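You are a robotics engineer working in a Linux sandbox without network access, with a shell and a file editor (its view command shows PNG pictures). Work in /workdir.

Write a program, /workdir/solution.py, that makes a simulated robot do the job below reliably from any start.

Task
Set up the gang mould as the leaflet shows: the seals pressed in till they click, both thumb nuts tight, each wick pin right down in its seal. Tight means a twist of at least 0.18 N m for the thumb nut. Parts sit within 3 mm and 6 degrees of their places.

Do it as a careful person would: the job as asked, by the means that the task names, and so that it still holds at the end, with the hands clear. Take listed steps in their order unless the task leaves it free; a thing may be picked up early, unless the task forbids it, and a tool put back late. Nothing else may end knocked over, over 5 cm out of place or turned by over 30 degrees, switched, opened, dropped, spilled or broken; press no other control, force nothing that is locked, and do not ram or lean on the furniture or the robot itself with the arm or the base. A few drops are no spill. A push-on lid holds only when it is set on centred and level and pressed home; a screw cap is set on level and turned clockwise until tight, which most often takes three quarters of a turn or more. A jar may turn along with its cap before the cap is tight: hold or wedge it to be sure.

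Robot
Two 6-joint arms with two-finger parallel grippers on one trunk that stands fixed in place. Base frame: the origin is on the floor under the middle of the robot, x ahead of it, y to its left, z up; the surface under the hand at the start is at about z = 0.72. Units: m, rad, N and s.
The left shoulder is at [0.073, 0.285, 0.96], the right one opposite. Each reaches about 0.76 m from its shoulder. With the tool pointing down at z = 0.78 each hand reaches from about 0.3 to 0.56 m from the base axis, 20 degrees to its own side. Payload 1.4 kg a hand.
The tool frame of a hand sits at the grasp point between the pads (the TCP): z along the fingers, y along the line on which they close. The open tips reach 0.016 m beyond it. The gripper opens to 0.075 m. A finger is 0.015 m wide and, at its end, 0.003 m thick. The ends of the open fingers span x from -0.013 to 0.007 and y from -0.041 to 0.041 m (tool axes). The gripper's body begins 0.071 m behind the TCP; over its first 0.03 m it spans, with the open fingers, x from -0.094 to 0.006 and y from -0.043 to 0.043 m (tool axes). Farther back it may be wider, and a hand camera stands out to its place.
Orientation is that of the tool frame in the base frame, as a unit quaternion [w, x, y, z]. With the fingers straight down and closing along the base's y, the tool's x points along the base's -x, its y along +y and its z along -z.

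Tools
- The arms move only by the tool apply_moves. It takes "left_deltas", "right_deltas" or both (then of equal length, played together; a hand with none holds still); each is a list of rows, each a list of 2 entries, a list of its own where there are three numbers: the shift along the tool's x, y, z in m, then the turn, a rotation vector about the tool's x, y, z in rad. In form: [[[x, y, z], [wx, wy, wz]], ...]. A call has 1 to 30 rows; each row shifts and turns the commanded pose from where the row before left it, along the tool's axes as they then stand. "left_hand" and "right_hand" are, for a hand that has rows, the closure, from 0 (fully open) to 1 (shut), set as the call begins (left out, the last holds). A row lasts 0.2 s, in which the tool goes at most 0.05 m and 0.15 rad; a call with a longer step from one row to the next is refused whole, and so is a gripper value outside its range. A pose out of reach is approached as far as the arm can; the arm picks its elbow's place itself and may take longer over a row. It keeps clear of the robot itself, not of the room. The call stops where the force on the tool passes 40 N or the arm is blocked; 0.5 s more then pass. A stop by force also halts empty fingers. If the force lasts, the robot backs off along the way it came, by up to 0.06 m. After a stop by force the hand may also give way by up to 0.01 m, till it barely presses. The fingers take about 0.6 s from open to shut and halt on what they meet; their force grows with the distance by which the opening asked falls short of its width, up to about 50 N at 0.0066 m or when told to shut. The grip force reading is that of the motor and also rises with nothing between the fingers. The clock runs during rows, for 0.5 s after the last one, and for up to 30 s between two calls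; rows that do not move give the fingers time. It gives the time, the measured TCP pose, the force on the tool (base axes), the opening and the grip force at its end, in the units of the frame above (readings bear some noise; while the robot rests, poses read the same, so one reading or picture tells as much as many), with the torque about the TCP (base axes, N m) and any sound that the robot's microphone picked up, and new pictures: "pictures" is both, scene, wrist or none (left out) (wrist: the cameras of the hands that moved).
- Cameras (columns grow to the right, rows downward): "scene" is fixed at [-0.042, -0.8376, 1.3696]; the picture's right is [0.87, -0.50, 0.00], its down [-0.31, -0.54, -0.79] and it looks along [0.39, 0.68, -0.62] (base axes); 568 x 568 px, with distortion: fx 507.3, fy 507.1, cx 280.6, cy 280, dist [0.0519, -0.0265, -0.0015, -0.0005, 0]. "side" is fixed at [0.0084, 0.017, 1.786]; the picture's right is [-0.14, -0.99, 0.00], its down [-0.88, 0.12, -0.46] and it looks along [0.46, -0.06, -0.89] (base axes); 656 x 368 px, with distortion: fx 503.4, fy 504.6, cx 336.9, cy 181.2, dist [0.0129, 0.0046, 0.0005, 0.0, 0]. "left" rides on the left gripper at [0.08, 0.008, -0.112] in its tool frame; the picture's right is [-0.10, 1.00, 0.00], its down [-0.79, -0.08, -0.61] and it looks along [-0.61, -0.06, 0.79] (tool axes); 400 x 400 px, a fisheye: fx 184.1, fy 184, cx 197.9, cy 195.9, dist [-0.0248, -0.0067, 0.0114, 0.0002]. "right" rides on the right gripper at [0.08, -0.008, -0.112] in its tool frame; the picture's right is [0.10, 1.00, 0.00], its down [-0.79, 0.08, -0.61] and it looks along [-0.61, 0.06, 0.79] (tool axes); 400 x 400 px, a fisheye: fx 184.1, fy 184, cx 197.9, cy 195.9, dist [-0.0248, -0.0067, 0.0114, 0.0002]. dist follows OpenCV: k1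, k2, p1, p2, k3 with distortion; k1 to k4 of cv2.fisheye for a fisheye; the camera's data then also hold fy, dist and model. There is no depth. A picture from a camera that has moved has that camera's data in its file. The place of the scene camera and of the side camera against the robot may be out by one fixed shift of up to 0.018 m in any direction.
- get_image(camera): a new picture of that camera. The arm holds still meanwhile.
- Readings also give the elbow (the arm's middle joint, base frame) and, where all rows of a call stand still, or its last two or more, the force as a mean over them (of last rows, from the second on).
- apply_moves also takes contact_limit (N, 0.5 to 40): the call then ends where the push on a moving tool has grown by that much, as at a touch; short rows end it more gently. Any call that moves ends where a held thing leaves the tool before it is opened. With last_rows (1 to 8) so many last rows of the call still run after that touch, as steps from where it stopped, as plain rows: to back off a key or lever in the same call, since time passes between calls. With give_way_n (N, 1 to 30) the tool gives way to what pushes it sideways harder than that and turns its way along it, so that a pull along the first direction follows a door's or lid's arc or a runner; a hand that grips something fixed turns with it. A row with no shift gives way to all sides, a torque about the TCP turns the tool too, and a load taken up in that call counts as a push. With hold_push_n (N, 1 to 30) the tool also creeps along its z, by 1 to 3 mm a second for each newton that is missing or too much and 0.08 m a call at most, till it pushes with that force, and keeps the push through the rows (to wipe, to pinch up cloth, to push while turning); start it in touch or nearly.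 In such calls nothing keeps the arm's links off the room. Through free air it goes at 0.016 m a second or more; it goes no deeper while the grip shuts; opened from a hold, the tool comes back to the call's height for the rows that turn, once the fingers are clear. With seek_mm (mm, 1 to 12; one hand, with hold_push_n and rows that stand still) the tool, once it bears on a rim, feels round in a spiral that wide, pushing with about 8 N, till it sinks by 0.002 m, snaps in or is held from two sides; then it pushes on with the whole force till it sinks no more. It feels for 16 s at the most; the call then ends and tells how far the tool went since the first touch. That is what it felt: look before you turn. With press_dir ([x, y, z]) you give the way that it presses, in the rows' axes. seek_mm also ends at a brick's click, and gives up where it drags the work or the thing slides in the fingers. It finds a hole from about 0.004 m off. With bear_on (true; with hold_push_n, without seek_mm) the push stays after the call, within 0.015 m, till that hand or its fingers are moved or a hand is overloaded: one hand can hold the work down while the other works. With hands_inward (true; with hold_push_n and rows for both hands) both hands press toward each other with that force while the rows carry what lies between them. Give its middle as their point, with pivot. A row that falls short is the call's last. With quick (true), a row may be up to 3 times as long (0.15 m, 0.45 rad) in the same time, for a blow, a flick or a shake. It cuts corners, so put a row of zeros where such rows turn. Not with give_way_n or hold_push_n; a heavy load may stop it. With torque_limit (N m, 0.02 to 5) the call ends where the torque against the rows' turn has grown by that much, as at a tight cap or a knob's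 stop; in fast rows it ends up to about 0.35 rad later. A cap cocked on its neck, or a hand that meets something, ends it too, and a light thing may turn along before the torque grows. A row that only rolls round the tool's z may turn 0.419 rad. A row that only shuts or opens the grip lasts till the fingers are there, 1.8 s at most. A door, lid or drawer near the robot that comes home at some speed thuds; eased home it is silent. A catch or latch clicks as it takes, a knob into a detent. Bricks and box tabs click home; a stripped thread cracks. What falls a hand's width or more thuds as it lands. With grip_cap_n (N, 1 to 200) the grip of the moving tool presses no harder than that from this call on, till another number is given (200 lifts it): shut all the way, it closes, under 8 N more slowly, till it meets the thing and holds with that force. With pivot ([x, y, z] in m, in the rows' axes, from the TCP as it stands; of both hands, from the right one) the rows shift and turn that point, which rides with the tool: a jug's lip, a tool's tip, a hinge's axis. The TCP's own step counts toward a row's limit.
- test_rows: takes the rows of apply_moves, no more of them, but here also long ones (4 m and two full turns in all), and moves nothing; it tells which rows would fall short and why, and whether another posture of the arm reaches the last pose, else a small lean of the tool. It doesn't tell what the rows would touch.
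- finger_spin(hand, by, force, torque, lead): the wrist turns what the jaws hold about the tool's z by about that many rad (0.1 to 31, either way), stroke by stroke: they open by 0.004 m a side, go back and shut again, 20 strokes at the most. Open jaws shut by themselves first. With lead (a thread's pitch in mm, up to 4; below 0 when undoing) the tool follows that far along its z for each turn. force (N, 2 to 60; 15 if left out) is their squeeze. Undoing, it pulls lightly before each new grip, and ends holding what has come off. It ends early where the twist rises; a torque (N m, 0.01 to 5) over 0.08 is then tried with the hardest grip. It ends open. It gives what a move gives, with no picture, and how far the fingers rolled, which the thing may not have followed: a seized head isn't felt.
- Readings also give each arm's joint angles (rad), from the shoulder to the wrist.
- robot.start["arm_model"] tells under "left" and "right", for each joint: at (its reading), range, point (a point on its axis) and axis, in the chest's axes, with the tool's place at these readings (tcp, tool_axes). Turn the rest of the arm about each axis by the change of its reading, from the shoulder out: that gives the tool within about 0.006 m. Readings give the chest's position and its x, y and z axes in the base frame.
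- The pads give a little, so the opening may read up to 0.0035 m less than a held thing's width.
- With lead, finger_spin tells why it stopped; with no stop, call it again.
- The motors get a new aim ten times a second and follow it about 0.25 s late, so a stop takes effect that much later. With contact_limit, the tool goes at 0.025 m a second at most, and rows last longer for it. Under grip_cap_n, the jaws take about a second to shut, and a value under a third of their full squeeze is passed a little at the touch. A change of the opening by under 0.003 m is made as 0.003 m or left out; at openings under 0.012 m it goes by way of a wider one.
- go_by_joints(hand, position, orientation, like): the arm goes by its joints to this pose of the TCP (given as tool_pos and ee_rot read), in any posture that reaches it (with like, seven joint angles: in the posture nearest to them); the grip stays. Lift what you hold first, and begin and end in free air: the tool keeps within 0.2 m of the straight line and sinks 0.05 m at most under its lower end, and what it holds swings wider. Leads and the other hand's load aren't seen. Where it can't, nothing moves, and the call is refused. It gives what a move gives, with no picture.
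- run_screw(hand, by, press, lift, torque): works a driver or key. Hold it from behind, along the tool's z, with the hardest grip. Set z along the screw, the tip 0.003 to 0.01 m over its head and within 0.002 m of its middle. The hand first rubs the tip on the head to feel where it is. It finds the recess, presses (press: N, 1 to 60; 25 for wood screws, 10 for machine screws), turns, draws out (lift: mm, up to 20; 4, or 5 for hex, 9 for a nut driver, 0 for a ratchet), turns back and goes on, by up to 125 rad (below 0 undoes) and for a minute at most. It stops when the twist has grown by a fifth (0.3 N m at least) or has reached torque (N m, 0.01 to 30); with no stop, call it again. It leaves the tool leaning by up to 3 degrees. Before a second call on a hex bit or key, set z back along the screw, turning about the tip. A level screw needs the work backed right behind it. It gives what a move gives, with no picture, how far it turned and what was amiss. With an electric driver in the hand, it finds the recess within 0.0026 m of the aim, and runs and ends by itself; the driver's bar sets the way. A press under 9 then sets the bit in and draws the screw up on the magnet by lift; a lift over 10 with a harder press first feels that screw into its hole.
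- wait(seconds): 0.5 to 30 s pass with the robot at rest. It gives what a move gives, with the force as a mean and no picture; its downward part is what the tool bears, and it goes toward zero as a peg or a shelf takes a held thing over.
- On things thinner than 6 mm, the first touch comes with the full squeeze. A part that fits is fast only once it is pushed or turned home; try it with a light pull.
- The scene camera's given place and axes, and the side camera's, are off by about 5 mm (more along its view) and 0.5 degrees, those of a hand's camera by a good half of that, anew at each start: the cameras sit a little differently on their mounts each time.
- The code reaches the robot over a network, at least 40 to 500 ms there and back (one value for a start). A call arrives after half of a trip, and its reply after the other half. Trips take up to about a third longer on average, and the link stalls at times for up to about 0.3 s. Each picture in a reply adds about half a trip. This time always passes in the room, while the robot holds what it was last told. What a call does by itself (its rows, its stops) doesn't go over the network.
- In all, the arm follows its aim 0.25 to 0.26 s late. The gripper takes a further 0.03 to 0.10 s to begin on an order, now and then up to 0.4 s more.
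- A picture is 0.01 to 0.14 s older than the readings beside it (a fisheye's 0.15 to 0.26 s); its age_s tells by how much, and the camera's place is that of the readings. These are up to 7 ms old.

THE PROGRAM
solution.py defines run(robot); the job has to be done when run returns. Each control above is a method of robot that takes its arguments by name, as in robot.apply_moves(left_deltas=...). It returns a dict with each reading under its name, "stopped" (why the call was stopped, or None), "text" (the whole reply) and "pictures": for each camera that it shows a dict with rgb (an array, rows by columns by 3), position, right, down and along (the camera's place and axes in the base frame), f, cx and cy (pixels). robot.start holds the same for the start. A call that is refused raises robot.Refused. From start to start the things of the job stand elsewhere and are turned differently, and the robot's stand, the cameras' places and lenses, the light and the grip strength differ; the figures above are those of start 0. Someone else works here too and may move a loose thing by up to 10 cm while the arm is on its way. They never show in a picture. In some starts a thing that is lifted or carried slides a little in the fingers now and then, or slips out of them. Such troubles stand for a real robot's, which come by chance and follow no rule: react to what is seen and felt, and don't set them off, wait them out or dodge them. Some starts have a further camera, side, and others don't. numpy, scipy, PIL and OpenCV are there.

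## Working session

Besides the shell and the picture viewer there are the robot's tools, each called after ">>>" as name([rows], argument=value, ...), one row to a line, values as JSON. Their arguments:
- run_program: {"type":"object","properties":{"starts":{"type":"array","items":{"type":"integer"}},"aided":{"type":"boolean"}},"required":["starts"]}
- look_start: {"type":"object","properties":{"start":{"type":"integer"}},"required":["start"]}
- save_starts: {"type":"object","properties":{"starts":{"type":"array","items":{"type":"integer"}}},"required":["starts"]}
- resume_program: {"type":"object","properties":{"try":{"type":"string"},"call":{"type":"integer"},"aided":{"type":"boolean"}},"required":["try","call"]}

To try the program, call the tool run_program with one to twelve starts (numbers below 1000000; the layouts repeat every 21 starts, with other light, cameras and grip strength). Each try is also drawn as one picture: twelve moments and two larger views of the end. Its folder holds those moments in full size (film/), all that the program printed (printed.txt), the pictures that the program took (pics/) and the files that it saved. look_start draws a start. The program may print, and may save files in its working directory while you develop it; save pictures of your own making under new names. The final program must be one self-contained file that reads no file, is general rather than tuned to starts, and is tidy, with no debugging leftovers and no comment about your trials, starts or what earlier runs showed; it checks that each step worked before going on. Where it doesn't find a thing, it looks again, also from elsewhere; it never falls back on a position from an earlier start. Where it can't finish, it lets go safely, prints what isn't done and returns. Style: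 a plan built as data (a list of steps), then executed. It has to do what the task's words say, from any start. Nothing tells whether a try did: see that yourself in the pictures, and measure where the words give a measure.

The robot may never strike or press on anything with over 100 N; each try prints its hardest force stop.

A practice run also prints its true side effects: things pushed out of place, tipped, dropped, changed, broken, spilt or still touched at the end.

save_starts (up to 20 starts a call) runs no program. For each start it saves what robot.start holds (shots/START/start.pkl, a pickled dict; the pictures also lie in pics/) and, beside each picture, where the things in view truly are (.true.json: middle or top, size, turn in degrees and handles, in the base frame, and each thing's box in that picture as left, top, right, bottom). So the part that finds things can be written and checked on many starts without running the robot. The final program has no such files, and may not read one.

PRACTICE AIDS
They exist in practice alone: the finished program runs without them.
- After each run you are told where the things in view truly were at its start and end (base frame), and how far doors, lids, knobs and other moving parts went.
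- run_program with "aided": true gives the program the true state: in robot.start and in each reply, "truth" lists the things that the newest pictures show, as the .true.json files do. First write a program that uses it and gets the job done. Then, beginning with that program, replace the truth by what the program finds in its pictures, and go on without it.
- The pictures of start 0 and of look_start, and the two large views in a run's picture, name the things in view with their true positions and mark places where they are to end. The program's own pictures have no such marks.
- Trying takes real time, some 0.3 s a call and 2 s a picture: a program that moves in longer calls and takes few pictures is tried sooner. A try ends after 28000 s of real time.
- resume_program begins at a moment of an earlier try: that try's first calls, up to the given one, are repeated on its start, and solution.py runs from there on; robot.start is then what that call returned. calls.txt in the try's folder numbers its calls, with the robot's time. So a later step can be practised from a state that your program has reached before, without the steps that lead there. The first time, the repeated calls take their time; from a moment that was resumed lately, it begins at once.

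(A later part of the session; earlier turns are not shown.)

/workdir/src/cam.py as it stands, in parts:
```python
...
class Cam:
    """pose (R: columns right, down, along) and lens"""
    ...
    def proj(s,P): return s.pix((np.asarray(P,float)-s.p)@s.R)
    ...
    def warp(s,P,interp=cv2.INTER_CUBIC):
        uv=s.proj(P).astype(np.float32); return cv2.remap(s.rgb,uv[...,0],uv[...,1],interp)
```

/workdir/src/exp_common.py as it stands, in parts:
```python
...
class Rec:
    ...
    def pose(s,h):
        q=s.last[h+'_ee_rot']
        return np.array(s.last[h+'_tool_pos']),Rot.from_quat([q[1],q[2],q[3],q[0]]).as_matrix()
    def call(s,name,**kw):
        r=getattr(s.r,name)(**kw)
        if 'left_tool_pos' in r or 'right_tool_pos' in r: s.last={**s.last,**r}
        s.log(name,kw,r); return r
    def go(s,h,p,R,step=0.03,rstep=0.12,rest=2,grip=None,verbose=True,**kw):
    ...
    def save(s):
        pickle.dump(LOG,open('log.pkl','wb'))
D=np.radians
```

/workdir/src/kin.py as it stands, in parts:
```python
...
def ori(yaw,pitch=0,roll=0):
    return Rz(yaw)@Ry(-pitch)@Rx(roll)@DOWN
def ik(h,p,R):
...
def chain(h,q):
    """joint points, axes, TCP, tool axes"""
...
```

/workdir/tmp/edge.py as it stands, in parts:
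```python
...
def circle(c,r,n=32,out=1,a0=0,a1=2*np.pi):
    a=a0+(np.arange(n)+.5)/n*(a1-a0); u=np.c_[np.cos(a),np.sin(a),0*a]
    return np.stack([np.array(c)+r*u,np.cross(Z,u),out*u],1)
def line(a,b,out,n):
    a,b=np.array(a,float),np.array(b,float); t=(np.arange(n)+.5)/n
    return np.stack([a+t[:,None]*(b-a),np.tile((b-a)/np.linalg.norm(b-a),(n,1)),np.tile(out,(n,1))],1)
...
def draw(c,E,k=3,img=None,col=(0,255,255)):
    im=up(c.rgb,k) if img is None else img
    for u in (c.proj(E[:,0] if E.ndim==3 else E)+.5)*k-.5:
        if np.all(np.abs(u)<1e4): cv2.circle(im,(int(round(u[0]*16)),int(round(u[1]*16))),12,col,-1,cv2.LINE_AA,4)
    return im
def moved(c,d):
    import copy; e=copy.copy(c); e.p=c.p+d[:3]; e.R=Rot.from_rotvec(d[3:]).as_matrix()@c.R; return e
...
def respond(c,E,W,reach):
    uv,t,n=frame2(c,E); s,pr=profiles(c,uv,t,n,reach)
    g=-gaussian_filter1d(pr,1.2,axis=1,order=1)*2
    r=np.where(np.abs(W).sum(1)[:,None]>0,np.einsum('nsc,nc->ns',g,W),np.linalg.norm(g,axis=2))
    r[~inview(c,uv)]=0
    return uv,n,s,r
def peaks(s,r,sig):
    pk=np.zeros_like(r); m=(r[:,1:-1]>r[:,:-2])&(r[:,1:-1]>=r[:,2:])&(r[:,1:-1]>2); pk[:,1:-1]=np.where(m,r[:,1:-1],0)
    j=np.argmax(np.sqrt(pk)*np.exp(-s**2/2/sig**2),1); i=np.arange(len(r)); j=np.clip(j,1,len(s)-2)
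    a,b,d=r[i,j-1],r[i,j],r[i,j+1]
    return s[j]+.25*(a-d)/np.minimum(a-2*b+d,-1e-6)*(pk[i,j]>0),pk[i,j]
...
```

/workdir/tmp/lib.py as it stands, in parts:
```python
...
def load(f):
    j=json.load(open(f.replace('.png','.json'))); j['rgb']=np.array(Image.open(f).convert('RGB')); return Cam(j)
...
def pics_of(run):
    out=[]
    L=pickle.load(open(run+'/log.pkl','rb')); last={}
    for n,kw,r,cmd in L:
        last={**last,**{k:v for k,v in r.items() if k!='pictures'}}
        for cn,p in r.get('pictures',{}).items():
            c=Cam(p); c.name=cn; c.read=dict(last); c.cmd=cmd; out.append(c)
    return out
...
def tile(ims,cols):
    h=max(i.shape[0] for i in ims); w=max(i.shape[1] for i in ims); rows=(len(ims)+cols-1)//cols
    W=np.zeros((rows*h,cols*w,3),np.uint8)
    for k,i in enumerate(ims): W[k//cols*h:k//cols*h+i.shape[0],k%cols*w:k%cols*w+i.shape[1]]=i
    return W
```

View /workdir/tmp/a.png

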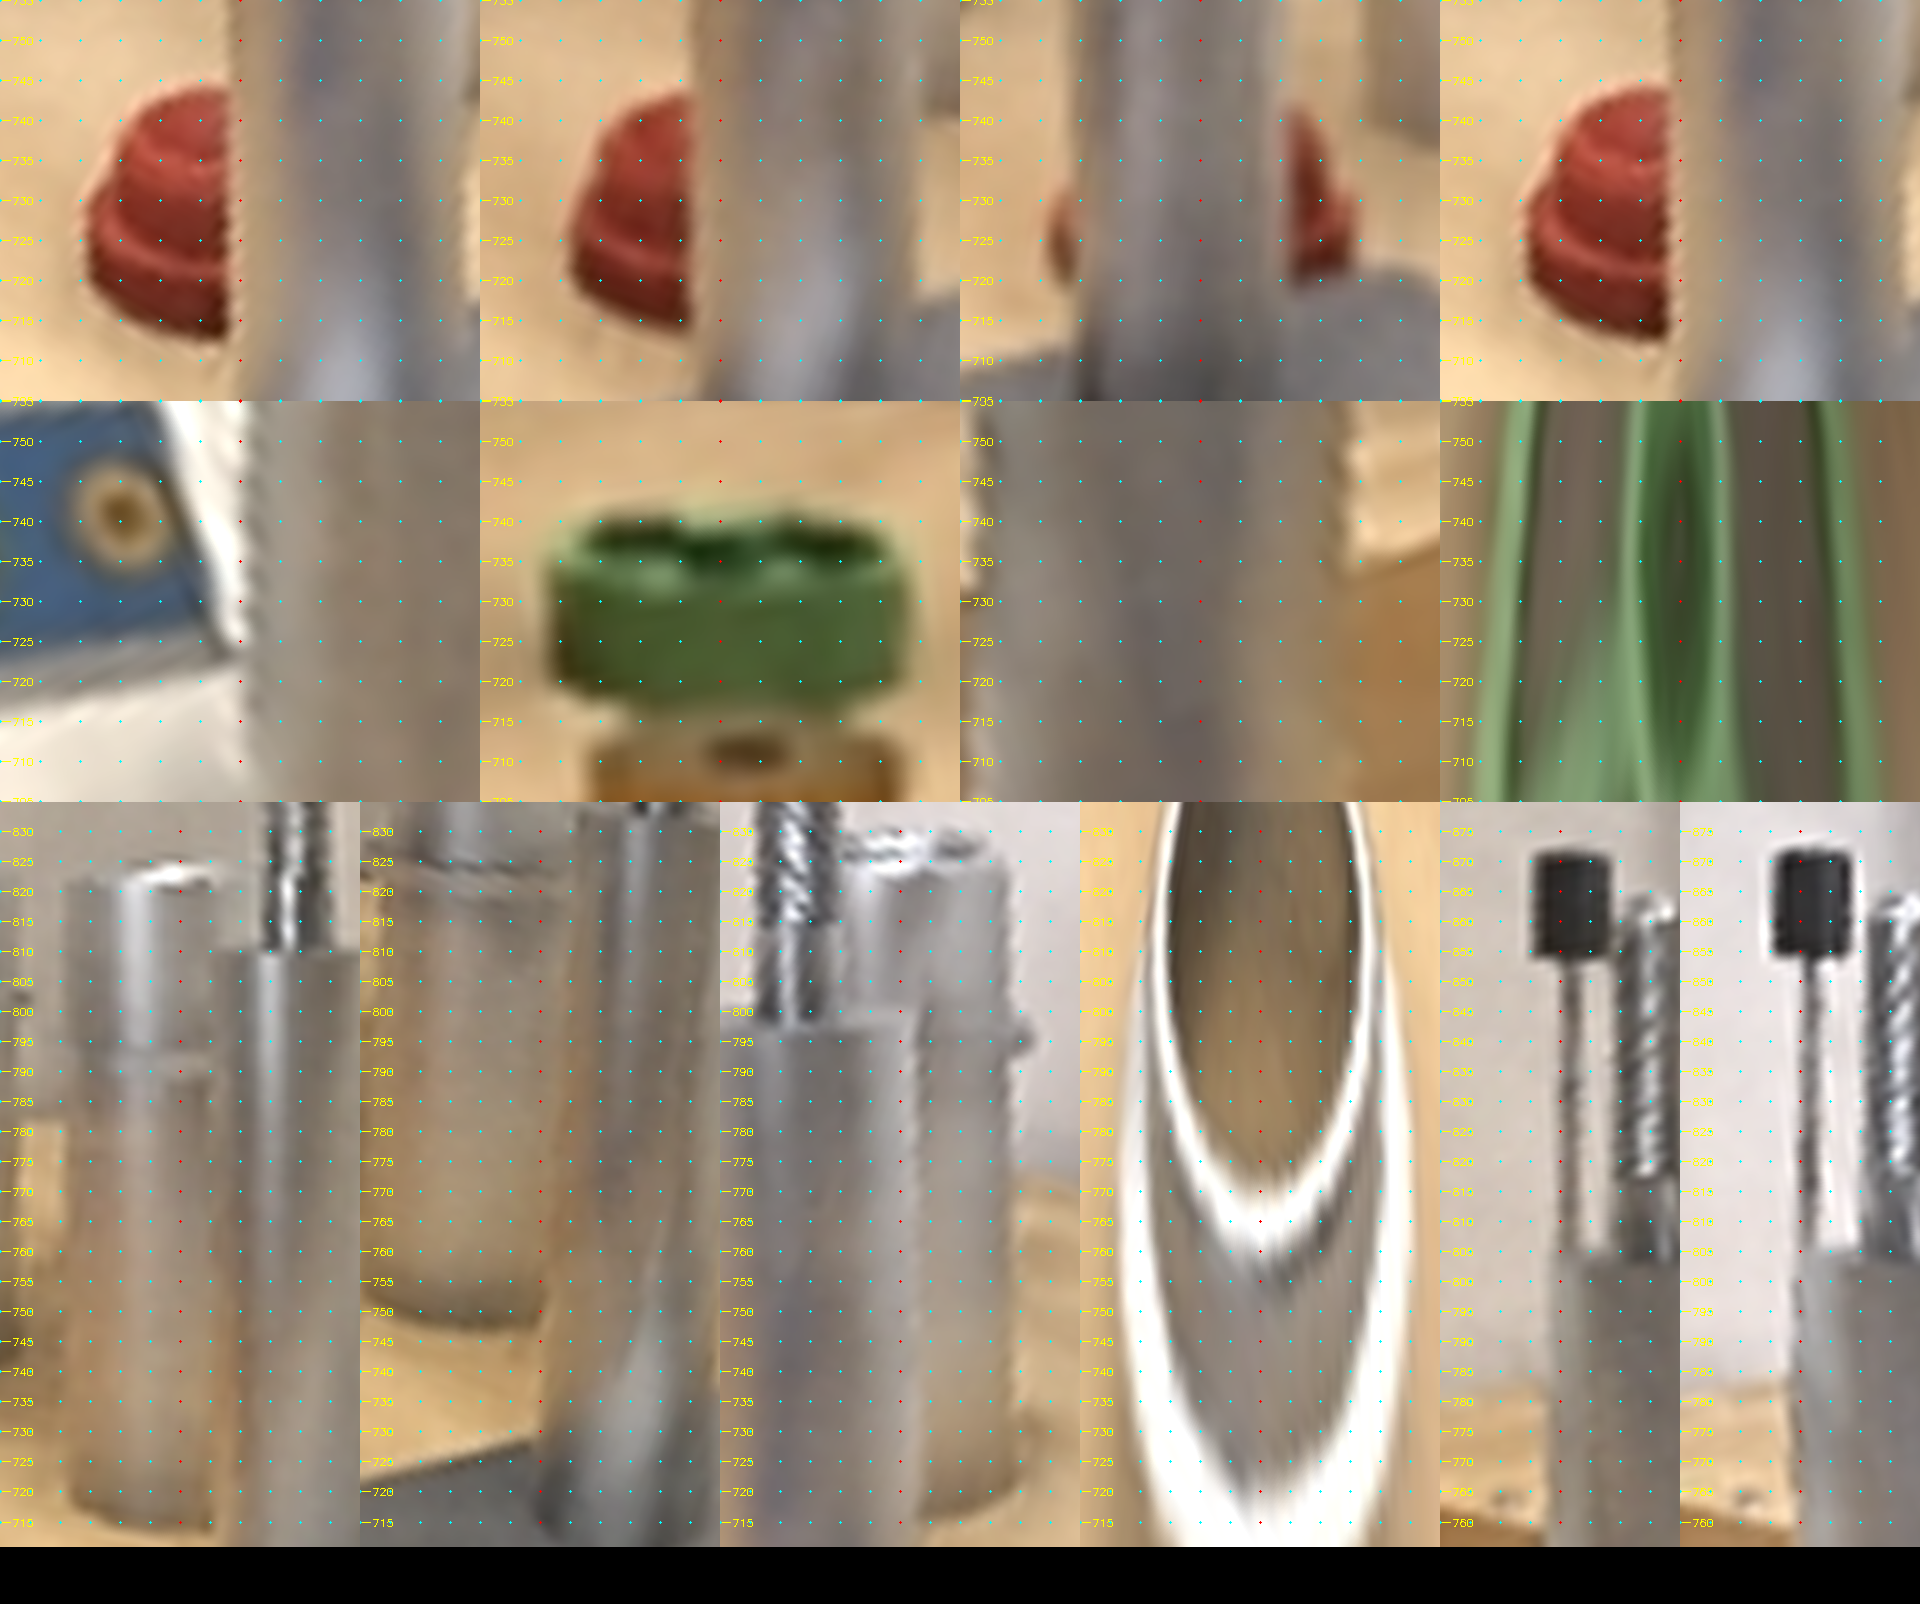

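```bash
cd /workdir; cat > src/e3.py <<'E'
def run(robot):
    b=Rec(robot); h='right'; out={}
    b.go('left',[.28,.33,.97],ori(0),verbose=False)
    p=np.array([.475,-.035,.85]); R=ori(D(20),D(25))
    b.go(h,p+[-.05,0,.08],R,grip=1,verbose=False); b.go(h,p,R,verbose=False)
    def rec(k):
        pm,Rm=b.pose(h); pc,Rc=b.cmd[h]
        out.setdefault(k,[]).append(np.r_[pc,pm,Rot.from_matrix(Rm@Rc.T).as_rotvec(),ik(h,pc,Rc)[0],np.delete(b.last[h+'_joint angles'],2),b.last[h+'_wrist_force'],b.last['clock']])
    for k in range(4): b.call('wait',seconds=2); rec('creep')
    for ax in range(3):
        for d in [1]*8+[-1]*16+[1]*8:
            p=p+np.eye(3)[ax]*d*.001; b.go(h,p,R,rest=0,verbose=False); rec('st%d'%ax)
    q0=ik(h,p,R)[0]
    def path(qs,rest=1):
        rows=[]
        for q in qs:
            _,_,p1,R1=chain(h,q); p0,R0=b.cmd[h]
            rows.append([(R0.T@(p1-p0)).tolist(),Rot.from_matrix(R0.T@R1).as_rotvec().tolist()]); b.cmd[h]=(p1,R1)
        b.call('apply_moves',right_deltas=rows+[[[0,0,0],[0,0,0]]]*rest)
    for j in range(6):
        q=q0.copy()
        for d in [1]*6+[-1]*12+[1]*6:
            q[j]+=d*(.002 if j<3 else .004); path([q],0); rec('j%d'%j)
    rng=np.random.default_rng(0)
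    for amp,dec,hold in [(.012,.75,1),(.012,.75,2),(.02,.8,1)]:
      for k in range(6):
        path([q0+rng.normal(0,.02,6)]); path([q0]); rec('pre')
        path([q0+amp*dec**i*(-1)**i*np.array([1,1,-1,1,1,1]) for i in range(12) for _ in range(hold)]+[q0]); rec('dith%s_%s'%(amp,hold))
    # contact on the base top between pockets
    p=np.array([.475,-.035,.775]); b.go(h,p,R,verbose=False); b.call('wait',seconds=1); rec('press')
    for k in range(40):
        p=p-[0,0,.0015]; b.go(h,p,R,rest=2,verbose=False); rec('press')
        if b.last[h+'_wrist_force'][2]>30 or b.last['stopped']: break
    print(b.last['text'])
    for k in range(k//2+1):
        p=p+[0,0,.003]; b.go(h,p,R,rest=2,verbose=False); rec('press')
    pickle.dump(out,open('out.pkl','wb'))
    p=np.array([.475,-.035,.775]); b.go(h,p,R,verbose=False)
    show=lambda r: print({k:v for k,v in r.items() if not k.startswith(('left','chest','text','truth','right_joint','right_elbow','pictures'))})
    dn=(R.T@[0,0,-1.]); Z0=[[0,0,0],[0,0,0]]
    show(b.call('apply_moves',right_deltas=[[(dn*.002).tolist(),[0,0,0]]]*25,contact_limit=4))
    show(b.call('apply_moves',right_deltas=[Z0]*3))
    show(b.call('apply_moves',right_deltas=[Z0]*15,hold_push_n=15,press_dir=dn.tolist()))
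    show(b.call('apply_moves',right_deltas=[Z0]*3))
    show(b.call('apply_moves',right_deltas=[[(-dn*.01).tolist(),[0,0,0]]]*3+[Z0]*2))
    b.save()
E
cat src/kin.py src/exp_common.py src/e3.py > solution.py
```

```text
(no output)
```

>>> run_program(starts=[9])

```text
start 9: the program ran to its end; ended at 496 s after 369 calls; force stops 0; side effects: gm base is still touched; picture: runs/005_start9/film.png
truly, at the start (base frame, m): mould tube middle [0.404, 0.394, 0.772], turned 115.0 degrees; centring cap middle [0.636, -0.354, 0.729], turned 35.0 degrees; wick pin middle [0.559, -0.266, 0.797], turned -90.0 degrees; mould tube middle [0.335, 0.217, 0.772], turned -16.0 degrees; centring cap middle [0.486, -0.396, 0.729], turned -82.0 degrees; wick pin middle [0.559, -0.312, 0.797], turned -90.0 degrees; mould tube middle [0.5, 0.3, 0.772], turned -168.0 degrees; centring cap middle [0.263, -0.065, 0.729], turned -88.0 degrees; wick pin middle [0.56, -0.357, 0.797], turned -90.0 degrees; mould tube middle [0.689, 0.257, 0.772], turned 151.0 degrees; centring cap middle [0.402, -0.477, 0.729], turned 43.0 degrees; wick pin middle [0.561, -0.404, 0.797], turned -90.0 degrees; clamp plate middle [0.34, -0.035, 0.736], turned -90.0 degrees; tip seal middle [0.266, 0.09, 0.729], turned -69.0 degrees; tip seal middle [0.306, 0.341, 0.729], turned 119.0 degrees; tip seal middle [0.468, 0.211, 0.729], turned -86.0 degrees
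truly, at the end (base frame, m): mould tube middle [0.404, 0.394, 0.772], turned 115.0 degrees; centring cap middle [0.636, -0.354, 0.729], turned 35.0 degrees; wick pin middle [0.559, -0.266, 0.797], turned -90.0 degrees; mould tube middle [0.335, 0.217, 0.772], turned -16.0 degrees; centring cap middle [0.486, -0.396, 0.729], turned -82.0 degrees; wick pin middle [0.559, -0.312, 0.797], turned -90.0 degrees; mould tube middle [0.5, 0.3, 0.772], turned -168.0 degrees; centring cap middle [0.263, -0.065, 0.729], turned -88.0 degrees; wick pin middle [0.56, -0.357, 0.797], turned -90.0 degrees; mould tube middle [0.689, 0.257, 0.772], turned 151.0 degrees; centring cap middle [0.402, -0.477, 0.729], turned 43.0 degrees; wick pin middle [0.561, -0.404, 0.797], turned -90.0 degrees; clamp plate middle [0.34, -0.035, 0.736], turned -90.0 degrees; tip seal middle [0.266, 0.09, 0.729], turned -69.0 degrees; tip seal middle [0.306, 0.341, 0.729], turned 119.0 degrees; tip seal middle [0.468, 0.211, 0.729], turned -86.0 degrees
 16.32]
right_moment: [0.01, 0.01, -0.03]
right_gripper_width: 0.0
right_grasp_force: 42.6
right_joint angles: [0.586, 0.894, 0.0, 1.494, 0.321, 1.674, 0.216]
right_elbow: [0.248, -0.1751, 1.1251]
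right joints allow a turn about the tool's z of: [1.745, -2.269]
chest position: [-0.0003, -0.0002, 0.96]
chest axes: [[1.0, 0.0, 0.0004], [0.0, 1.0, 0.0001], [-0.0004, -0.0001, 1.0]]
{'stopped': "stopped in row 2 (right hand): the force on the tool changed by as much as was asked; the commanded pose now lies on the row's line, as far along as the tool got", 'clock': 487.2, 'right_tool_pos': [0.476, -0.0332, 0.7693], 'right_ee_rot': [0.207, -0.17, 0.963, 0.034], 'right_wrist_force': [-1.3, -0.4, 0.6], 'right_moment': [0.03, -0.02, 0.01], 'right_gripper_width': 0.0, 'right_grasp_force': 42.1, "right joints allow a turn about the tool's z of": [1.745, -2.269], 'stopped in row 2 (right hand)': "the force on the tool changed by as much as was asked; the commanded pose now lies on the row's line, as far along as the tool got"}
{'stopped': None, 'clock': 488.6, 'right_tool_pos': [0.4776, -0.0324, 0.7695], 'right_ee_rot': [0.211, -0.169, 0.962, 0.036], 'right_wrist_force': [-0.4, 0.7, 1.0], 'right_mean force': [-0.09, 0.41, -0.1], 'right_moment': [-0.03, 0.01, -0.04], 'right_gripper_width': 0.0, 'right_grasp_force': 42.6, "right joints allow a turn about the tool's z of": [1.745, -2.269]}
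{'stopped': None, 'clock': 492.5, 'right_tool_pos': [0.4788, -0.0314, 0.752], 'right_ee_rot': [0.213, -0.17, 0.961, 0.038], 'right_wrist_force': [-8.2, -5.1, 15.0], 'right_mean force': [-5.54, -3.28, 10.66], 'right_moment': [-0.01, -0.01, -0.05], 'right_gripper_width': 0.0, 'right_grasp_force': 42.0, "right joints allow a turn about the tool's z of": [1.745, -2.269]}
{'stopped': None, 'clock': 493.9, 'right_tool_pos': [0.4788, -0.0314, 0.752], 'right_ee_rot': [0.213, -0.17, 0.961, 0.038], 'right_wrist_force': [-8.4, -4.4, 15.5], 'right_mean force': [-7.86, -4.7, 15.41], 'right_moment': [0.0, 0.01, -0.02], 'right_gripper_width': 0.0, 'right_grasp_force': 41.7, "right joints allow a turn about the tool's z of": [1.745, -2.269]}
{'stopped': None, 'clock': 495.7, 'right_tool_pos': [0.4788, -0.0313, 0.7536], 'right_ee_rot': [0.213, -0.17, 0.961, 0.038], 'right_wrist_force': [-1.8, -1.5, 1.5], 'right_mean force': [-0.96, -0.4, 1.21], 'right_moment': [0.03, -0.05, 0.02], 'right_gripper_width': 0.0, 'right_grasp_force': 42.5, "right joints allow a turn about the tool's z of": [1.745, -2.269]}
```

```bash
cd /workdir; python3 -c "
exec(open('tmp/lib.py').read())
np.set_printoptions(precision=1,suppress=True,linewidth=220)
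o={k:np.array(v) for k,v in pickle.load(open('runs/005_start9/out.pkl','rb')).items()}
print('creep',((o['creep'][:,3:6]-o['creep'][:,:3])*1000).tolist().__repr__()[:0],((o['creep'][:,3:6]-o['creep'][:,:3])*1000).ravel())
for a in range(3):
    s=o['st%d'%a]; print('axis',a); print(((s[:,a]-s[0,a])*1000).round().astype(int)); print(((s[:,3:6]-s[0,:3])*1000).T)
for j in range(6):
    s=o['j%d'%j]; print('j',j,((s[:,9+j]-s[0,9+j])*1000).round().astype(int)); print('   ',((s[:,15+j]-s[0,9+j])*1000).round().astype(int))
for k in o:
    if k.startswith(('dith','pre')) and k!='press':
        s=o[k]; e=(s[:,3:6]-s[:,:3])*1000; print(k,e.mean(0),e.std(0),np.degrees(s[:,6:9]).std(0)*10,((s[:,15:21]-s[:,9:15])*1000).mean(0),((s[:,15:21]-s[:,9:15])*1000).std(0))
s=o['press'][::2]; print(np.c_[s[:,2]*1000,s[:,3:6]*1000,np.degrees(s[:,6:9]),s[:,21:24]])
"
```

```text
creep  [-2.4  2.1  2.4 -2.3  2.2  2.4 -2.3  2.2  2.4 -2.2  2.2  2.4]
axis 0
[ 0  1  2  3  4  5  6  7  6  5  4  3  2  1  0 -1 -2 -3 -4 -5 -6 -7 -8 -9 -8 -7 -6 -5 -4 -3 -2 -1]
[[ -1.7  -1.1   0.3   1.3   2.7   3.4   3.5   6.1   6.1   5.2   5.    3.    1.6   1.1   0.   -1.6  -2.7  -2.9  -4.   -5.5  -6.7  -7.6  -9.1 -10.3 -10.2  -9.9  -7.2  -5.5  -5.3  -3.5  -2.6  -1.7]
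 [  2.7   2.3   1.4   1.4   1.1   1.8   1.7   2.2   2.2   1.7   1.8   0.7   0.   -0.4  -0.3  -1.1  -0.7  -1.3  -1.5  -1.4  -1.3  -0.8  -0.4  -0.6  -0.8  -1.1  -1.2   0.4   0.2   0.5   0.8   1.6]
 [  2.6   2.1   2.1   1.    1.6   0.8   0.9   2.    2.1   0.5   0.4  -1.9  -2.8  -3.   -1.8  -1.5  -2.1  -2.7  -2.7  -1.9  -2.4  -2.1  -2.9  -2.1  -2.3  -2.2  -0.3   1.9   1.4   1.9   1.9   1.9]]
axis 1
[ 0  1  2  3  4  5  6  7  6  5  4  3  2  1  0 -1 -2 -3 -4 -5 -6 -7 -8 -9 -8 -7 -6 -5 -4 -3 -2 -1]
[[-0.7 -0.1  0.2 -0.2 -0.2  0.4  1.   0.7  1.   1.2  0.8  0.1 -1.2 -1.  -2.1 -1.8 -1.9 -3.1 -2.2 -2.  -1.8 -2.3 -1.8 -1.7 -2.3 -2.  -1.9 -2.2 -1.1 -1.5 -0.7 -0.6]
 [ 0.5  1.   1.5  2.6  2.6  3.6  4.8  6.4  6.   5.5  4.5  4.2  2.1  1.8  1.1 -0.3 -0.3 -1.4 -3.  -3.8 -5.2 -5.5 -6.6 -7.5 -6.6 -6.8 -7.  -5.6 -4.7 -3.7 -2.5 -2.5]
 [ 2.   1.7  2.8  1.2  1.3  2.6  1.8  2.2  2.6  2.5  1.5  0.5 -1.5 -1.6 -2.3 -2.3 -2.6 -2.  -1.9 -2.5 -2.8 -2.9 -2.7 -3.1 -3.4 -3.4 -3.2 -2.7 -0.9 -0.2  1.5  1.5]]
axis 2
[ 0  1  2  3  4  5  6  7  6  5  4  3  2  1  0 -1 -2 -3 -4 -5 -6 -7 -8 -9 -8 -7 -6 -5 -4 -3 -2 -1]
[[-0.6  0.4  0.5  0.9  0.7  0.3  0.5  0.3  0.1  0.  -0.9 -1.2 -1.1 -0.7 -0.6 -0.6 -0.3 -0.4 -0.4  0.   0.2  0.2  0.3  0.8  0.5  0.   0.1 -0.5 -0.4 -1.1 -1.  -1.1]
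 [-1.4 -0.3 -0.3  0.   0.3 -0.2 -0.2 -0.2 -0.1 -0.5 -0.3 -0.5 -0.5 -0.1  0.  -0.3 -0.4  0.  -0.7  0.2  0.5  0.1  0.5  0.1  0.4 -0.1  0.   0.1 -0.1 -0.3 -0.5 -0.4]
 [ 0.6  2.4  2.5  4.   4.1  4.4  5.1  5.6  5.   4.8  4.   2.5  2.8  2.5  2.4  1.5  0.5 -0.4 -1.8 -1.3 -2.2 -3.  -3.4 -5.2 -5.2 -6.2 -6.1 -5.9 -5.9 -5.7 -5.2 -4.9]]
j 0 [  0   2   4   6   8  10   8   6   4   2   0  -2  -4  -6  -8 -10 -12 -14 -12 -10  -8  -6  -4  -2]
    [ 0  1  1  1  5  7  7  5  3  1  1  0  0 -2 -2 -7 -9 -9 -9 -9 -4 -6 -6 -4]
j 1 [  0   2   4   6   8  10   8   6   4   2   0  -2  -4  -6  -8 -10 -12 -14 -12 -10  -8  -6  -4  -2]
    [ -2  -2  -2  -2   7   5   5   5   5   5   5   5   0   2  -2  -2  -2 -12 -12 -12 -12 -12 -12  -7]
j 2 [  0   2   4   6   8  10   8   6   4   2   0  -2  -4  -6  -8 -10 -12 -14 -12 -10  -8  -6  -4  -2]
    [  0   5  14  15  19  19  17   8  10   7  -6  -6  -6  -6  -7  -7  -9 -11  -9  -7  -4  -4   3   3]
j 3 [  0   4   8  12  16  20  16  12   8   4   0  -4  -8 -12 -16 -20 -24 -28 -24 -20 -16 -12  -8  -4]
    [-10  -1  -1  13  11  22  13  17  18  13   6   6 -10  -8 -17 -17 -29 -24 -25 -25 -17 -17 -17 -15]
j 4 [  0   4   8  12  16  20  16  12   8   4   0  -4  -8 -12 -16 -20 -24 -28 -24 -20 -16 -12  -8  -4]
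    [ -4   1  -1   4   9  16  16  16  11   6   8  -1  -3 -11 -10 -13 -22 -25 -25 -25 -18 -20  -8  -8]
j 5 [  0   4   8  12  16  20  16  12   8   4   0  -4  -8 -12 -16 -20 -24 -28 -24 -20 -16 -12  -8  -4]
    [ -5   2   4   7  13  16  16  16   9   9   2   0  -5  -3 -10 -14 -19 -19 -19 -19 -17 -12 -12  -7]
pre [-1.1  0.7 -1.7] [1.5 1.4 2.8] [2.6 3.6 2.2] [ 2.3  5.  -3.4  4.3  0.3  2.7] [3.2 6.6 8.5 7.7 3.3 3.8]
dith0.012_1 [-0.5  0.9  0.4] [0.5 0.4 1.2] [1.1 1.8 0.6] [ 1.3  1.2 -4.7  5.3 -1.2  1.2] [1.2 1.8 4.8 4.8 1.6 1.6]
dith0.012_2 [-0.8  0.8 -0.5] [0.4 0.4 1.4] [1.4 0.8 0.8] [ 2.8  5.  -9.  10.1  2.1  2.5] [0.5 1.2 4.3 4.8 2.5 1.3]
dith0.02_1 [-0.1  1.4  1.2] [0.7 0.3 1. ] [0.6 0.5 0.5] [  1.8   6.8 -17.8  18.   -0.7   3.7] [0.9 1.7 5.3 4.2 1.  1. ]
[[775.  475.2 -33.  779.9  -0.2   0.2  -0.1   1.    0.    0.3]
 [772.  475.9 -32.6 777.4  -0.2   0.1  -0.1  -0.4   0.2   0.3]
 [769.  475.  -32.7 773.9  -0.2   0.1  -0.1   0.2   0.4   0.5]
 [766.  474.7 -32.5 769.4  -0.2   0.2  -0.1  -1.2  -1.   -0.9]
 [763.  475.4 -33.  767.8  -0.1   0.   -0.2   0.2   0.4   0.2]
 [760.  475.6 -32.7 764.3  -0.    0.   -0.2   0.2   1.3   1.2]
 [757.  474.8 -33.2 759.7  -0.3   0.3  -0.1  -1.   -0.6   1. ]
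 [754.  475.3 -32.6 757.6  -0.3   0.3  -0.1  -1.   -1.1   0.2]
 [751.  476.1 -32.9 754.1  -0.3   0.2  -0.2  -0.9   0.4   0.6]
 [748.  476.2 -32.6 753.7  -0.2   0.2  -0.1  -1.5  -2.    2.1]
 [745.  476.1 -32.7 753.4  -0.2   0.2  -0.1  -1.5  -1.9   3.7]
 [742.  476.1 -32.7 753.3  -0.3   0.2  -0.2  -2.   -1.1   4.7]
 [739.  476.1 -32.6 753.1  -0.3   0.2  -0.2  -4.   -1.3   6.9]
 [736.  479.4 -30.  753.    0.2  -0.5  -0.2  -5.   -1.9   6.4]
 [733.  479.2 -29.8 752.9   0.2  -0.5  -0.2  -3.1  -0.9   7.7]
 [730.  479.6 -30.4 752.8   0.2  -0.5  -0.2  -2.2  -1.3   9. ]
 [727.  479.5 -30.  752.4   0.2  -0.5  -0.2  -6.1  -3.5  11.5]
 [724.  479.9 -30.3 752.3   0.2  -0.5  -0.2  -7.3  -4.1  11.9]
 [721.  479.8 -30.2 752.2   0.2  -0.5  -0.2  -4.9  -4.2  13.8]
 [718.  479.6 -29.9 752.    0.2  -0.5  -0.2  -6.2  -4.4  14.3]
 [715.  480.  -29.5 751.9   0.2  -0.4  -0.2  -8.4  -5.2  15.7]
 [721.  480.  -29.5 752.2   0.1  -0.4  -0.1  -6.1  -3.1  13.9]
 [727.  479.7 -30.  752.4   0.1  -0.4  -0.1  -4.9  -2.5  11.4]
 [733.  479.7 -30.  752.7   0.1  -0.4  -0.1  -4.7  -2.4   8. ]
 [739.  479.9 -29.5 753.1   0.1  -0.3  -0.1  -2.9  -2.3   5.2]
 [745.  480.3 -30.  753.4   0.1  -0.3  -0.1  -1.1   0.1   2.9]
 [751.  480.2 -29.8 753.7   0.1  -0.3  -0.1   1.3   1.2   0.4]
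 [757.  478.  -31.6 753.9  -0.2   0.1  -0.1   1.8   1.3   0.2]
 [763.  476.7 -33.3 758.7  -0.5   0.4  -0.2   1.1   0.   -0.8]
 [769.  476.3 -33.5 763.2  -0.5   0.6  -0.1   2.4   0.4   0. ]
 [775.  475.8 -34.  769.2  -0.6   0.8  -0.   -0.3  -0.3  -0.7]]
```

```bash
cd /workdir
python3 -c "
exec(open('tmp/lib.py').read())
ims=[]
for s,cn in [(11,'side'),(37,'side'),(5,'side'),(0,'scene')]:
  d=pickle.load(open(f'shots/{s}/start.pkl','rb')); c=Cam(d['pictures'][cn]); h='right'
  q=d[h+'_ee_rot']; R=Rot.from_quat([*q[1:],q[0]]).as_matrix(); p=np.array(d[h+'_tool_pos'])
  k=2.5; x=np.arange(.12,-.15,-.001/k); z=np.arange(-.30,.04,.001/k)
  im=c.warp(p+R[:,1]*-.02+x[None,:,None]*R[:,0]+z[:,None,None]*R[:,2]).copy()
  im=(255*(im/255.)**.6).astype(np.uint8)
  for xx in np.arange(-.14,.121,.02):
    for zz in np.arange(-.3,.04,.02): cv2.circle(im,(int((.12-xx)*1000*k),int((zz+.3)*1000*k)),2,(255,0,0) if abs(xx)<1e-6 or abs(zz)<1e-6 else (0,255,255),-1)
  ims.append(im); print(s,R.T@(c.p-p))
save(tile(ims[:3],3))
"
```

```text
11 [ 0.2299 -0.3846 -0.0507]
37 [ 0.3916 -0.3926 -0.1539]
5 [ 0.3037 -0.6917 -0.1564]
0 [ 0.3432 -0.5259 -0.4069]
```

View /workdir/tmp/a.png

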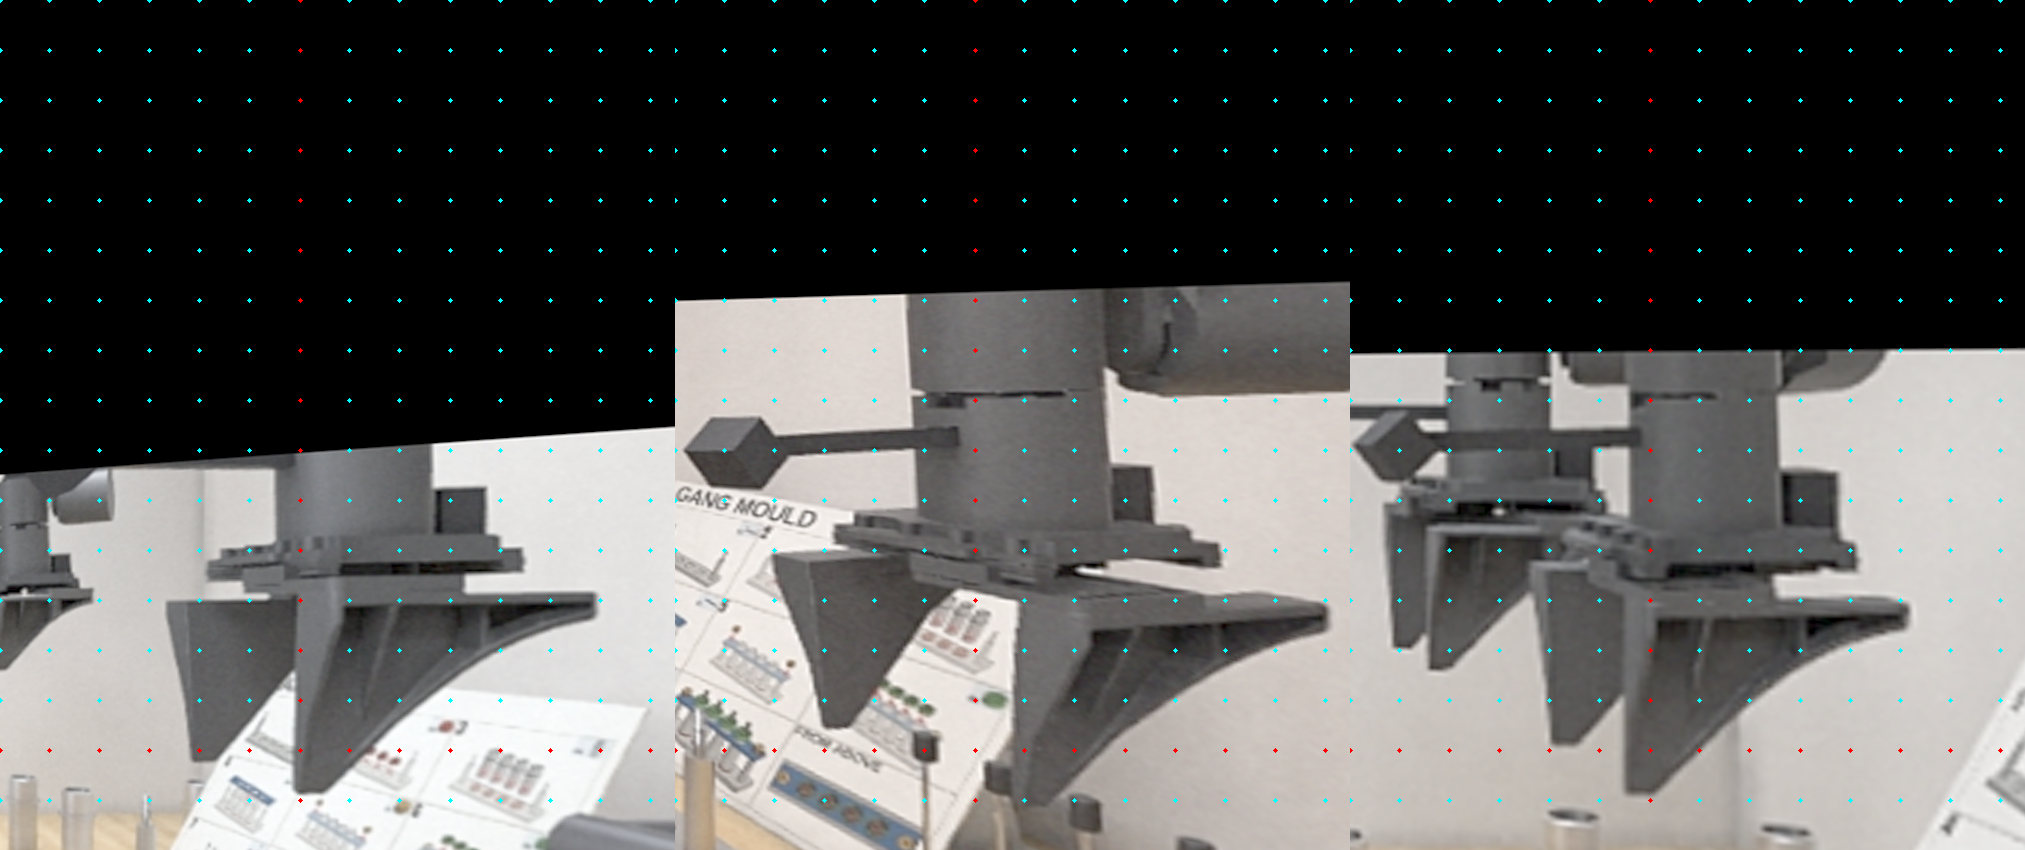

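```bash
cd /workdir; cat > tmp/f1.py <<'E'
exec(open('/workdir/tmp/edge.py').read())
def toolcam(c,read,h):
    q=read[h+'_ee_rot']; R=Rot.from_quat([*q[1:],q[0]]).as_matrix(); p=np.array(read[h+'_tool_pos'])
    return R.T@(c.p-p),R.T@c.R
CS=[]
for s in range(40):
    d=pickle.load(open(f'shots/{s}/start.pkl','rb'))
    for h in ['left','right']:
        c=Cam(d['pictures'][h]); c.p,c.R=toolcam(c,d,h); c.name=h; c.w=d[h+'_gripper_width']; c.s=s; CS.append(c)
NOM={}
for h in ['left','right']:
    p=np.mean([c.p for c in CS if c.name==h],0); R=Rot.from_matrix([c.R for c in CS if c.name==h]).mean(); NOM[h]=(p,R.as_matrix())
    if __name__=='__main__': print(h,p.round(5),np.std([c.p for c in CS if c.name==h],0),R.as_matrix().T.round(5).tolist(),R.as_rotvec())
for c in CS: c.p,c.R=NOM[c.name]
if __name__=='__main__':
  ims=[]
  for h in ['left','right']:
    c=moved([c for c in CS if c.name==h][0],np.zeros(6)); c.rgb=np.median([x.rgb for x in CS if x.name==h],0).astype(np.uint8)
    k=6; y=np.arange(-.085,.085,.001/k); z=np.arange(.03,-.07,-.001/k)
    im=c.warp(np.array([.007,0,0])+y[None,:,None]*[0,1,0]+z[:,None,None]*[0,0,1]); im=(255*(im/255.)**.6).astype(np.uint8)
    for yy in np.arange(-.08,.081,.01):
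        for zz in np.arange(-.07,.03,.01): cv2.circle(im,(int((yy+.085)*1000*k),int((.03-zz)*1000*k)),2,(255,0,0) if abs(yy)<1e-6 or abs(zz)<1e-6 else (0,255,255),-1)
    ims.append(im)
  save(tile(ims,2))
E
python3 tmp/f1.py
```

```text
left [ 0.0801  0.0077 -0.1117] [0.0006 0.0007 0.0002] [[-0.09782, 0.9952, -0.00033], [-0.78695, -0.07755, -0.61212], [-0.60921, -0.05962, 0.79076]] [-0.4967 -0.5473  1.602 ]
right [ 0.0801 -0.0078 -0.1107] [0.0004 0.0004 0.0002] [[0.09739, 0.99525, -8e-05], [-0.78693, 0.07696, -0.61222], [-0.60931, 0.05969, 0.79068]] [-0.5337 -0.4839  1.4155]
```

View /workdir/tmp/a.png

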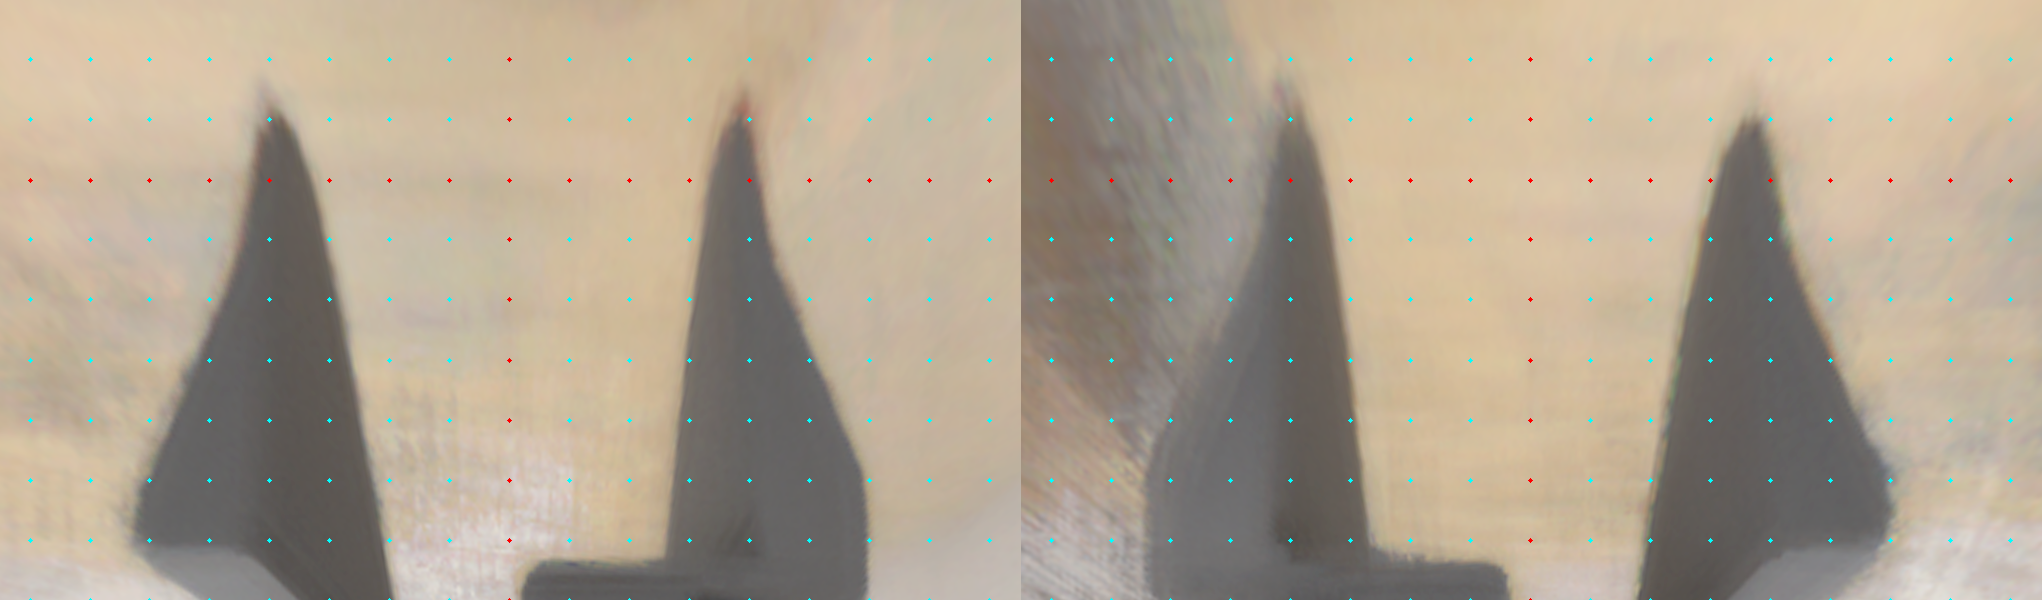

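```bash
cd /workdir; cat > tmp/f2.py <<'E'
__name__='x'
exec(open('/workdir/tmp/f1.py').read())
groups={(c.s,c.name):[c] for c in CS}
for run,s in [('runs/004_start26',26),('runs/004_start9',9),('runs/004_start7',7),('runs/003_start1',1)]:
    for c in pics_of(run)[4:]:
        if c.fish and (c.read[c.name+'_gripper_width']<.07 or np.random.rand()<.2):
            c.w=c.read[c.name+'_gripper_width']; c.p,c.R=NOM[c.name]; groups[(s,c.name)].append(c)
ZO=np.array([.014,.007,0,-.007,-.014,-.022,-.034,-.046]); ZI=np.array([.012,.004,-.006,-.018,-.032])
g=np.r_[[.002,.0035,.0045,.0055,.007,.0105,.016,.021],[-.006,-.013,-.021,-.032,-.048],.007,0]
def fgeom(g,w):
    out=[]
    for s in(-1,1):
        O=np.c_[g[13]+g[14]*ZO,s*(w/2+g[:8]),ZO]; I=np.c_[g[8:13],s*w/2+0*ZI,ZI]
        out+=[line(O[i],O[i+1],[0,s,0],4) for i in range(7)]+[line(I[i],I[i+1],[0,-s,0],5) for i in range(4)]
    return np.concatenate(out)
isin=np.tile(np.r_[np.zeros(28),np.ones(20)],2)>0
DARK=-np.ones(3)/3**.5
D={k:np.zeros(6) for k in groups}; P=np.diag([.003**-2]*3+[.005**-2]*3)
for it,sig in enumerate([8,6,4,3,2,1.5,1.2,1,1,1,1,1]):
    S=np.diag([.01**-2]*14+[.1**-2]); v=np.zeros(15); keep={}; res=[]
    for k,L in groups.items():
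        A=P.copy(); a=-P@D[k]; B=np.zeros((6,15))
        for c in L:
            c.mask=np.zeros((400,400),bool); e=moved(c,D[k]); E=fgeom(g,c.w); uv,n,s,r=respond(e,E,np.tile(DARK,(len(E),1)),max(4,2.5*sig)); c.fl=e.fl
            off,st=peaks(s,r,sig); w=st/(st+10)/(1+(off/(sig*.6))**2)**2/(.5*sig)**2*(~isin|(c.w>.025))
            J=np.stack([((moved(e,1e-5*np.eye(6)[q]).proj(E[:,0])-uv)*n).sum(1)/1e-5 for q in range(6)],1)
            G=np.stack([((e.proj(fgeom(g+1e-5*np.eye(15)[q],c.w)[:,0])-uv)*n).sum(1)/1e-5 for q in range(15)],1)*(it>2)
            A+=J.T@(J*w[:,None]); a+=J.T@(w*off); B+=J.T@(G*w[:,None]); S+=G.T@(G*w[:,None]); v+=G.T@(w*off)
            if c.w>.025: res.append(np.where(st>5,off,np.nan))
        Ai=np.linalg.inv(A); S-=B.T@Ai@B; v-=B.T@Ai@a; keep[k]=(Ai,B,a)
    dg=np.linalg.solve(S,v); g=g+dg
    for k,(Ai,B,a) in keep.items(): D[k]=D[k]+Ai@(a-B@dg)
print('g',(g*1000).round(2)); res=np.array(res); np.set_printoptions(precision=2)
print(np.nanmedian(res,0)); print(np.nanmedian(np.abs(res)))
for h in NOM:
    X=np.array([d for k,d in D.items() if k[1]==h]); print(h,X.mean(0)*1000,X.std(0)*1000)
for s in(26,9,7):
    for h in NOM: print(s,h,D[(s,h)][:3]*1000,np.degrees(D[(s,h)][3:]),np.sqrt(np.diag(keep[(s,h)][0]))*1000)
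print(np.sqrt(np.diag(keep[(3,'left')][0]))*1000)
c=groups[(9,'right')]; c2=groups[(5,'left')][0]
save(tile([draw(moved(x,D[k]),fgeom(g,x.w),3)[400:900,200:1000] for x,k in[(c[0],(9,'right')),(c[-1],(9,'right')),(c2,(5,'left')),(groups[(1,'right')][-1],(1,'right'))]],2))
E
time python3 tmp/f2.py
```

```text
g [  2.59   3.87   5.07   6.21   7.7   11.04  15.92  20.84  -6.84 -14.32 -21.47 -28.93 -38.14   6.37  -8.74]
[-0.    0.04  0.04  0.01 -0.    0.   -0.01 -0.01 -0.03 -0.01  0.    0.02 -0.   -0.06 -0.08 -0.    0.04  0.02  0.01  0.02 -0.01 -0.03 -0.01 -0.   -0.01  0.01 -0.01 -0.02  0.02 -0.01  0.01 -0.03 -0.07
 -0.03  0.03  0.01 -0.02 -0.02 -0.05 -0.03 -0.1  -0.08 -0.1  -0.07 -0.07 -0.06 -0.13 -0.19 -0.03  0.01  0.01 -0.   -0.01 -0.02 -0.01 -0.01  0.    0.03  0.04  0.04  0.02 -0.05 -0.07  0.01  0.06  0.02
  0.02  0.01 -0.03 -0.01 -0.01 -0.01  0.02  0.01  0.   -0.02 -0.    0.02  0.03 -0.01 -0.03  0.01  0.07  0.08  0.03 -0.02 -0.05 -0.02 -0.06 -0.01 -0.09 -0.08 -0.15 -0.21 -0.13 -0.26]
0.09231906269725226
left [-0.1   1.   -0.17 -1.32 -0.64  0.83] [2.32 1.95 2.47 2.16 2.09 1.68]
right [ 0.1   0.88 -1.34 -1.75  0.34 -0.36] [2.85 2.22 3.13 2.15 2.28 1.58]
26 left [-4.74  1.17  1.99] [-0.44 -0.36 -0.02] [0.19 0.21 0.19 1.03 1.75 1.54]
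26 right [ 0.4   4.71 -3.34] [ 0.01 -0.05 -0.03] [0.2  0.22 0.19 1.04 1.77 1.52]
9 left [-2.31  0.86  0.07] [-0.08  0.04 -0.35] [0.15 0.19 0.15 0.9  1.44 1.27]
9 right [-1.29  3.3  -2.9 ] [-0.44 -0.04  0.04] [0.15 0.19 0.14 0.88 1.37 1.24]
7 left [ 0.17  1.28 -1.94] [0.15 0.17 0.24] [0.17 0.62 0.16 2.06 1.53 3.73]
7 right [ 2.16  0.14 -2.13] [ 0.04 -0.2  -0.28] [0.18 0.21 0.17 0.96 1.67 1.41]
[0.35 0.7  0.4  2.72 3.27 4.31]
real	0m17.416s
user	0m16.015s
sys	0m0.467s
```

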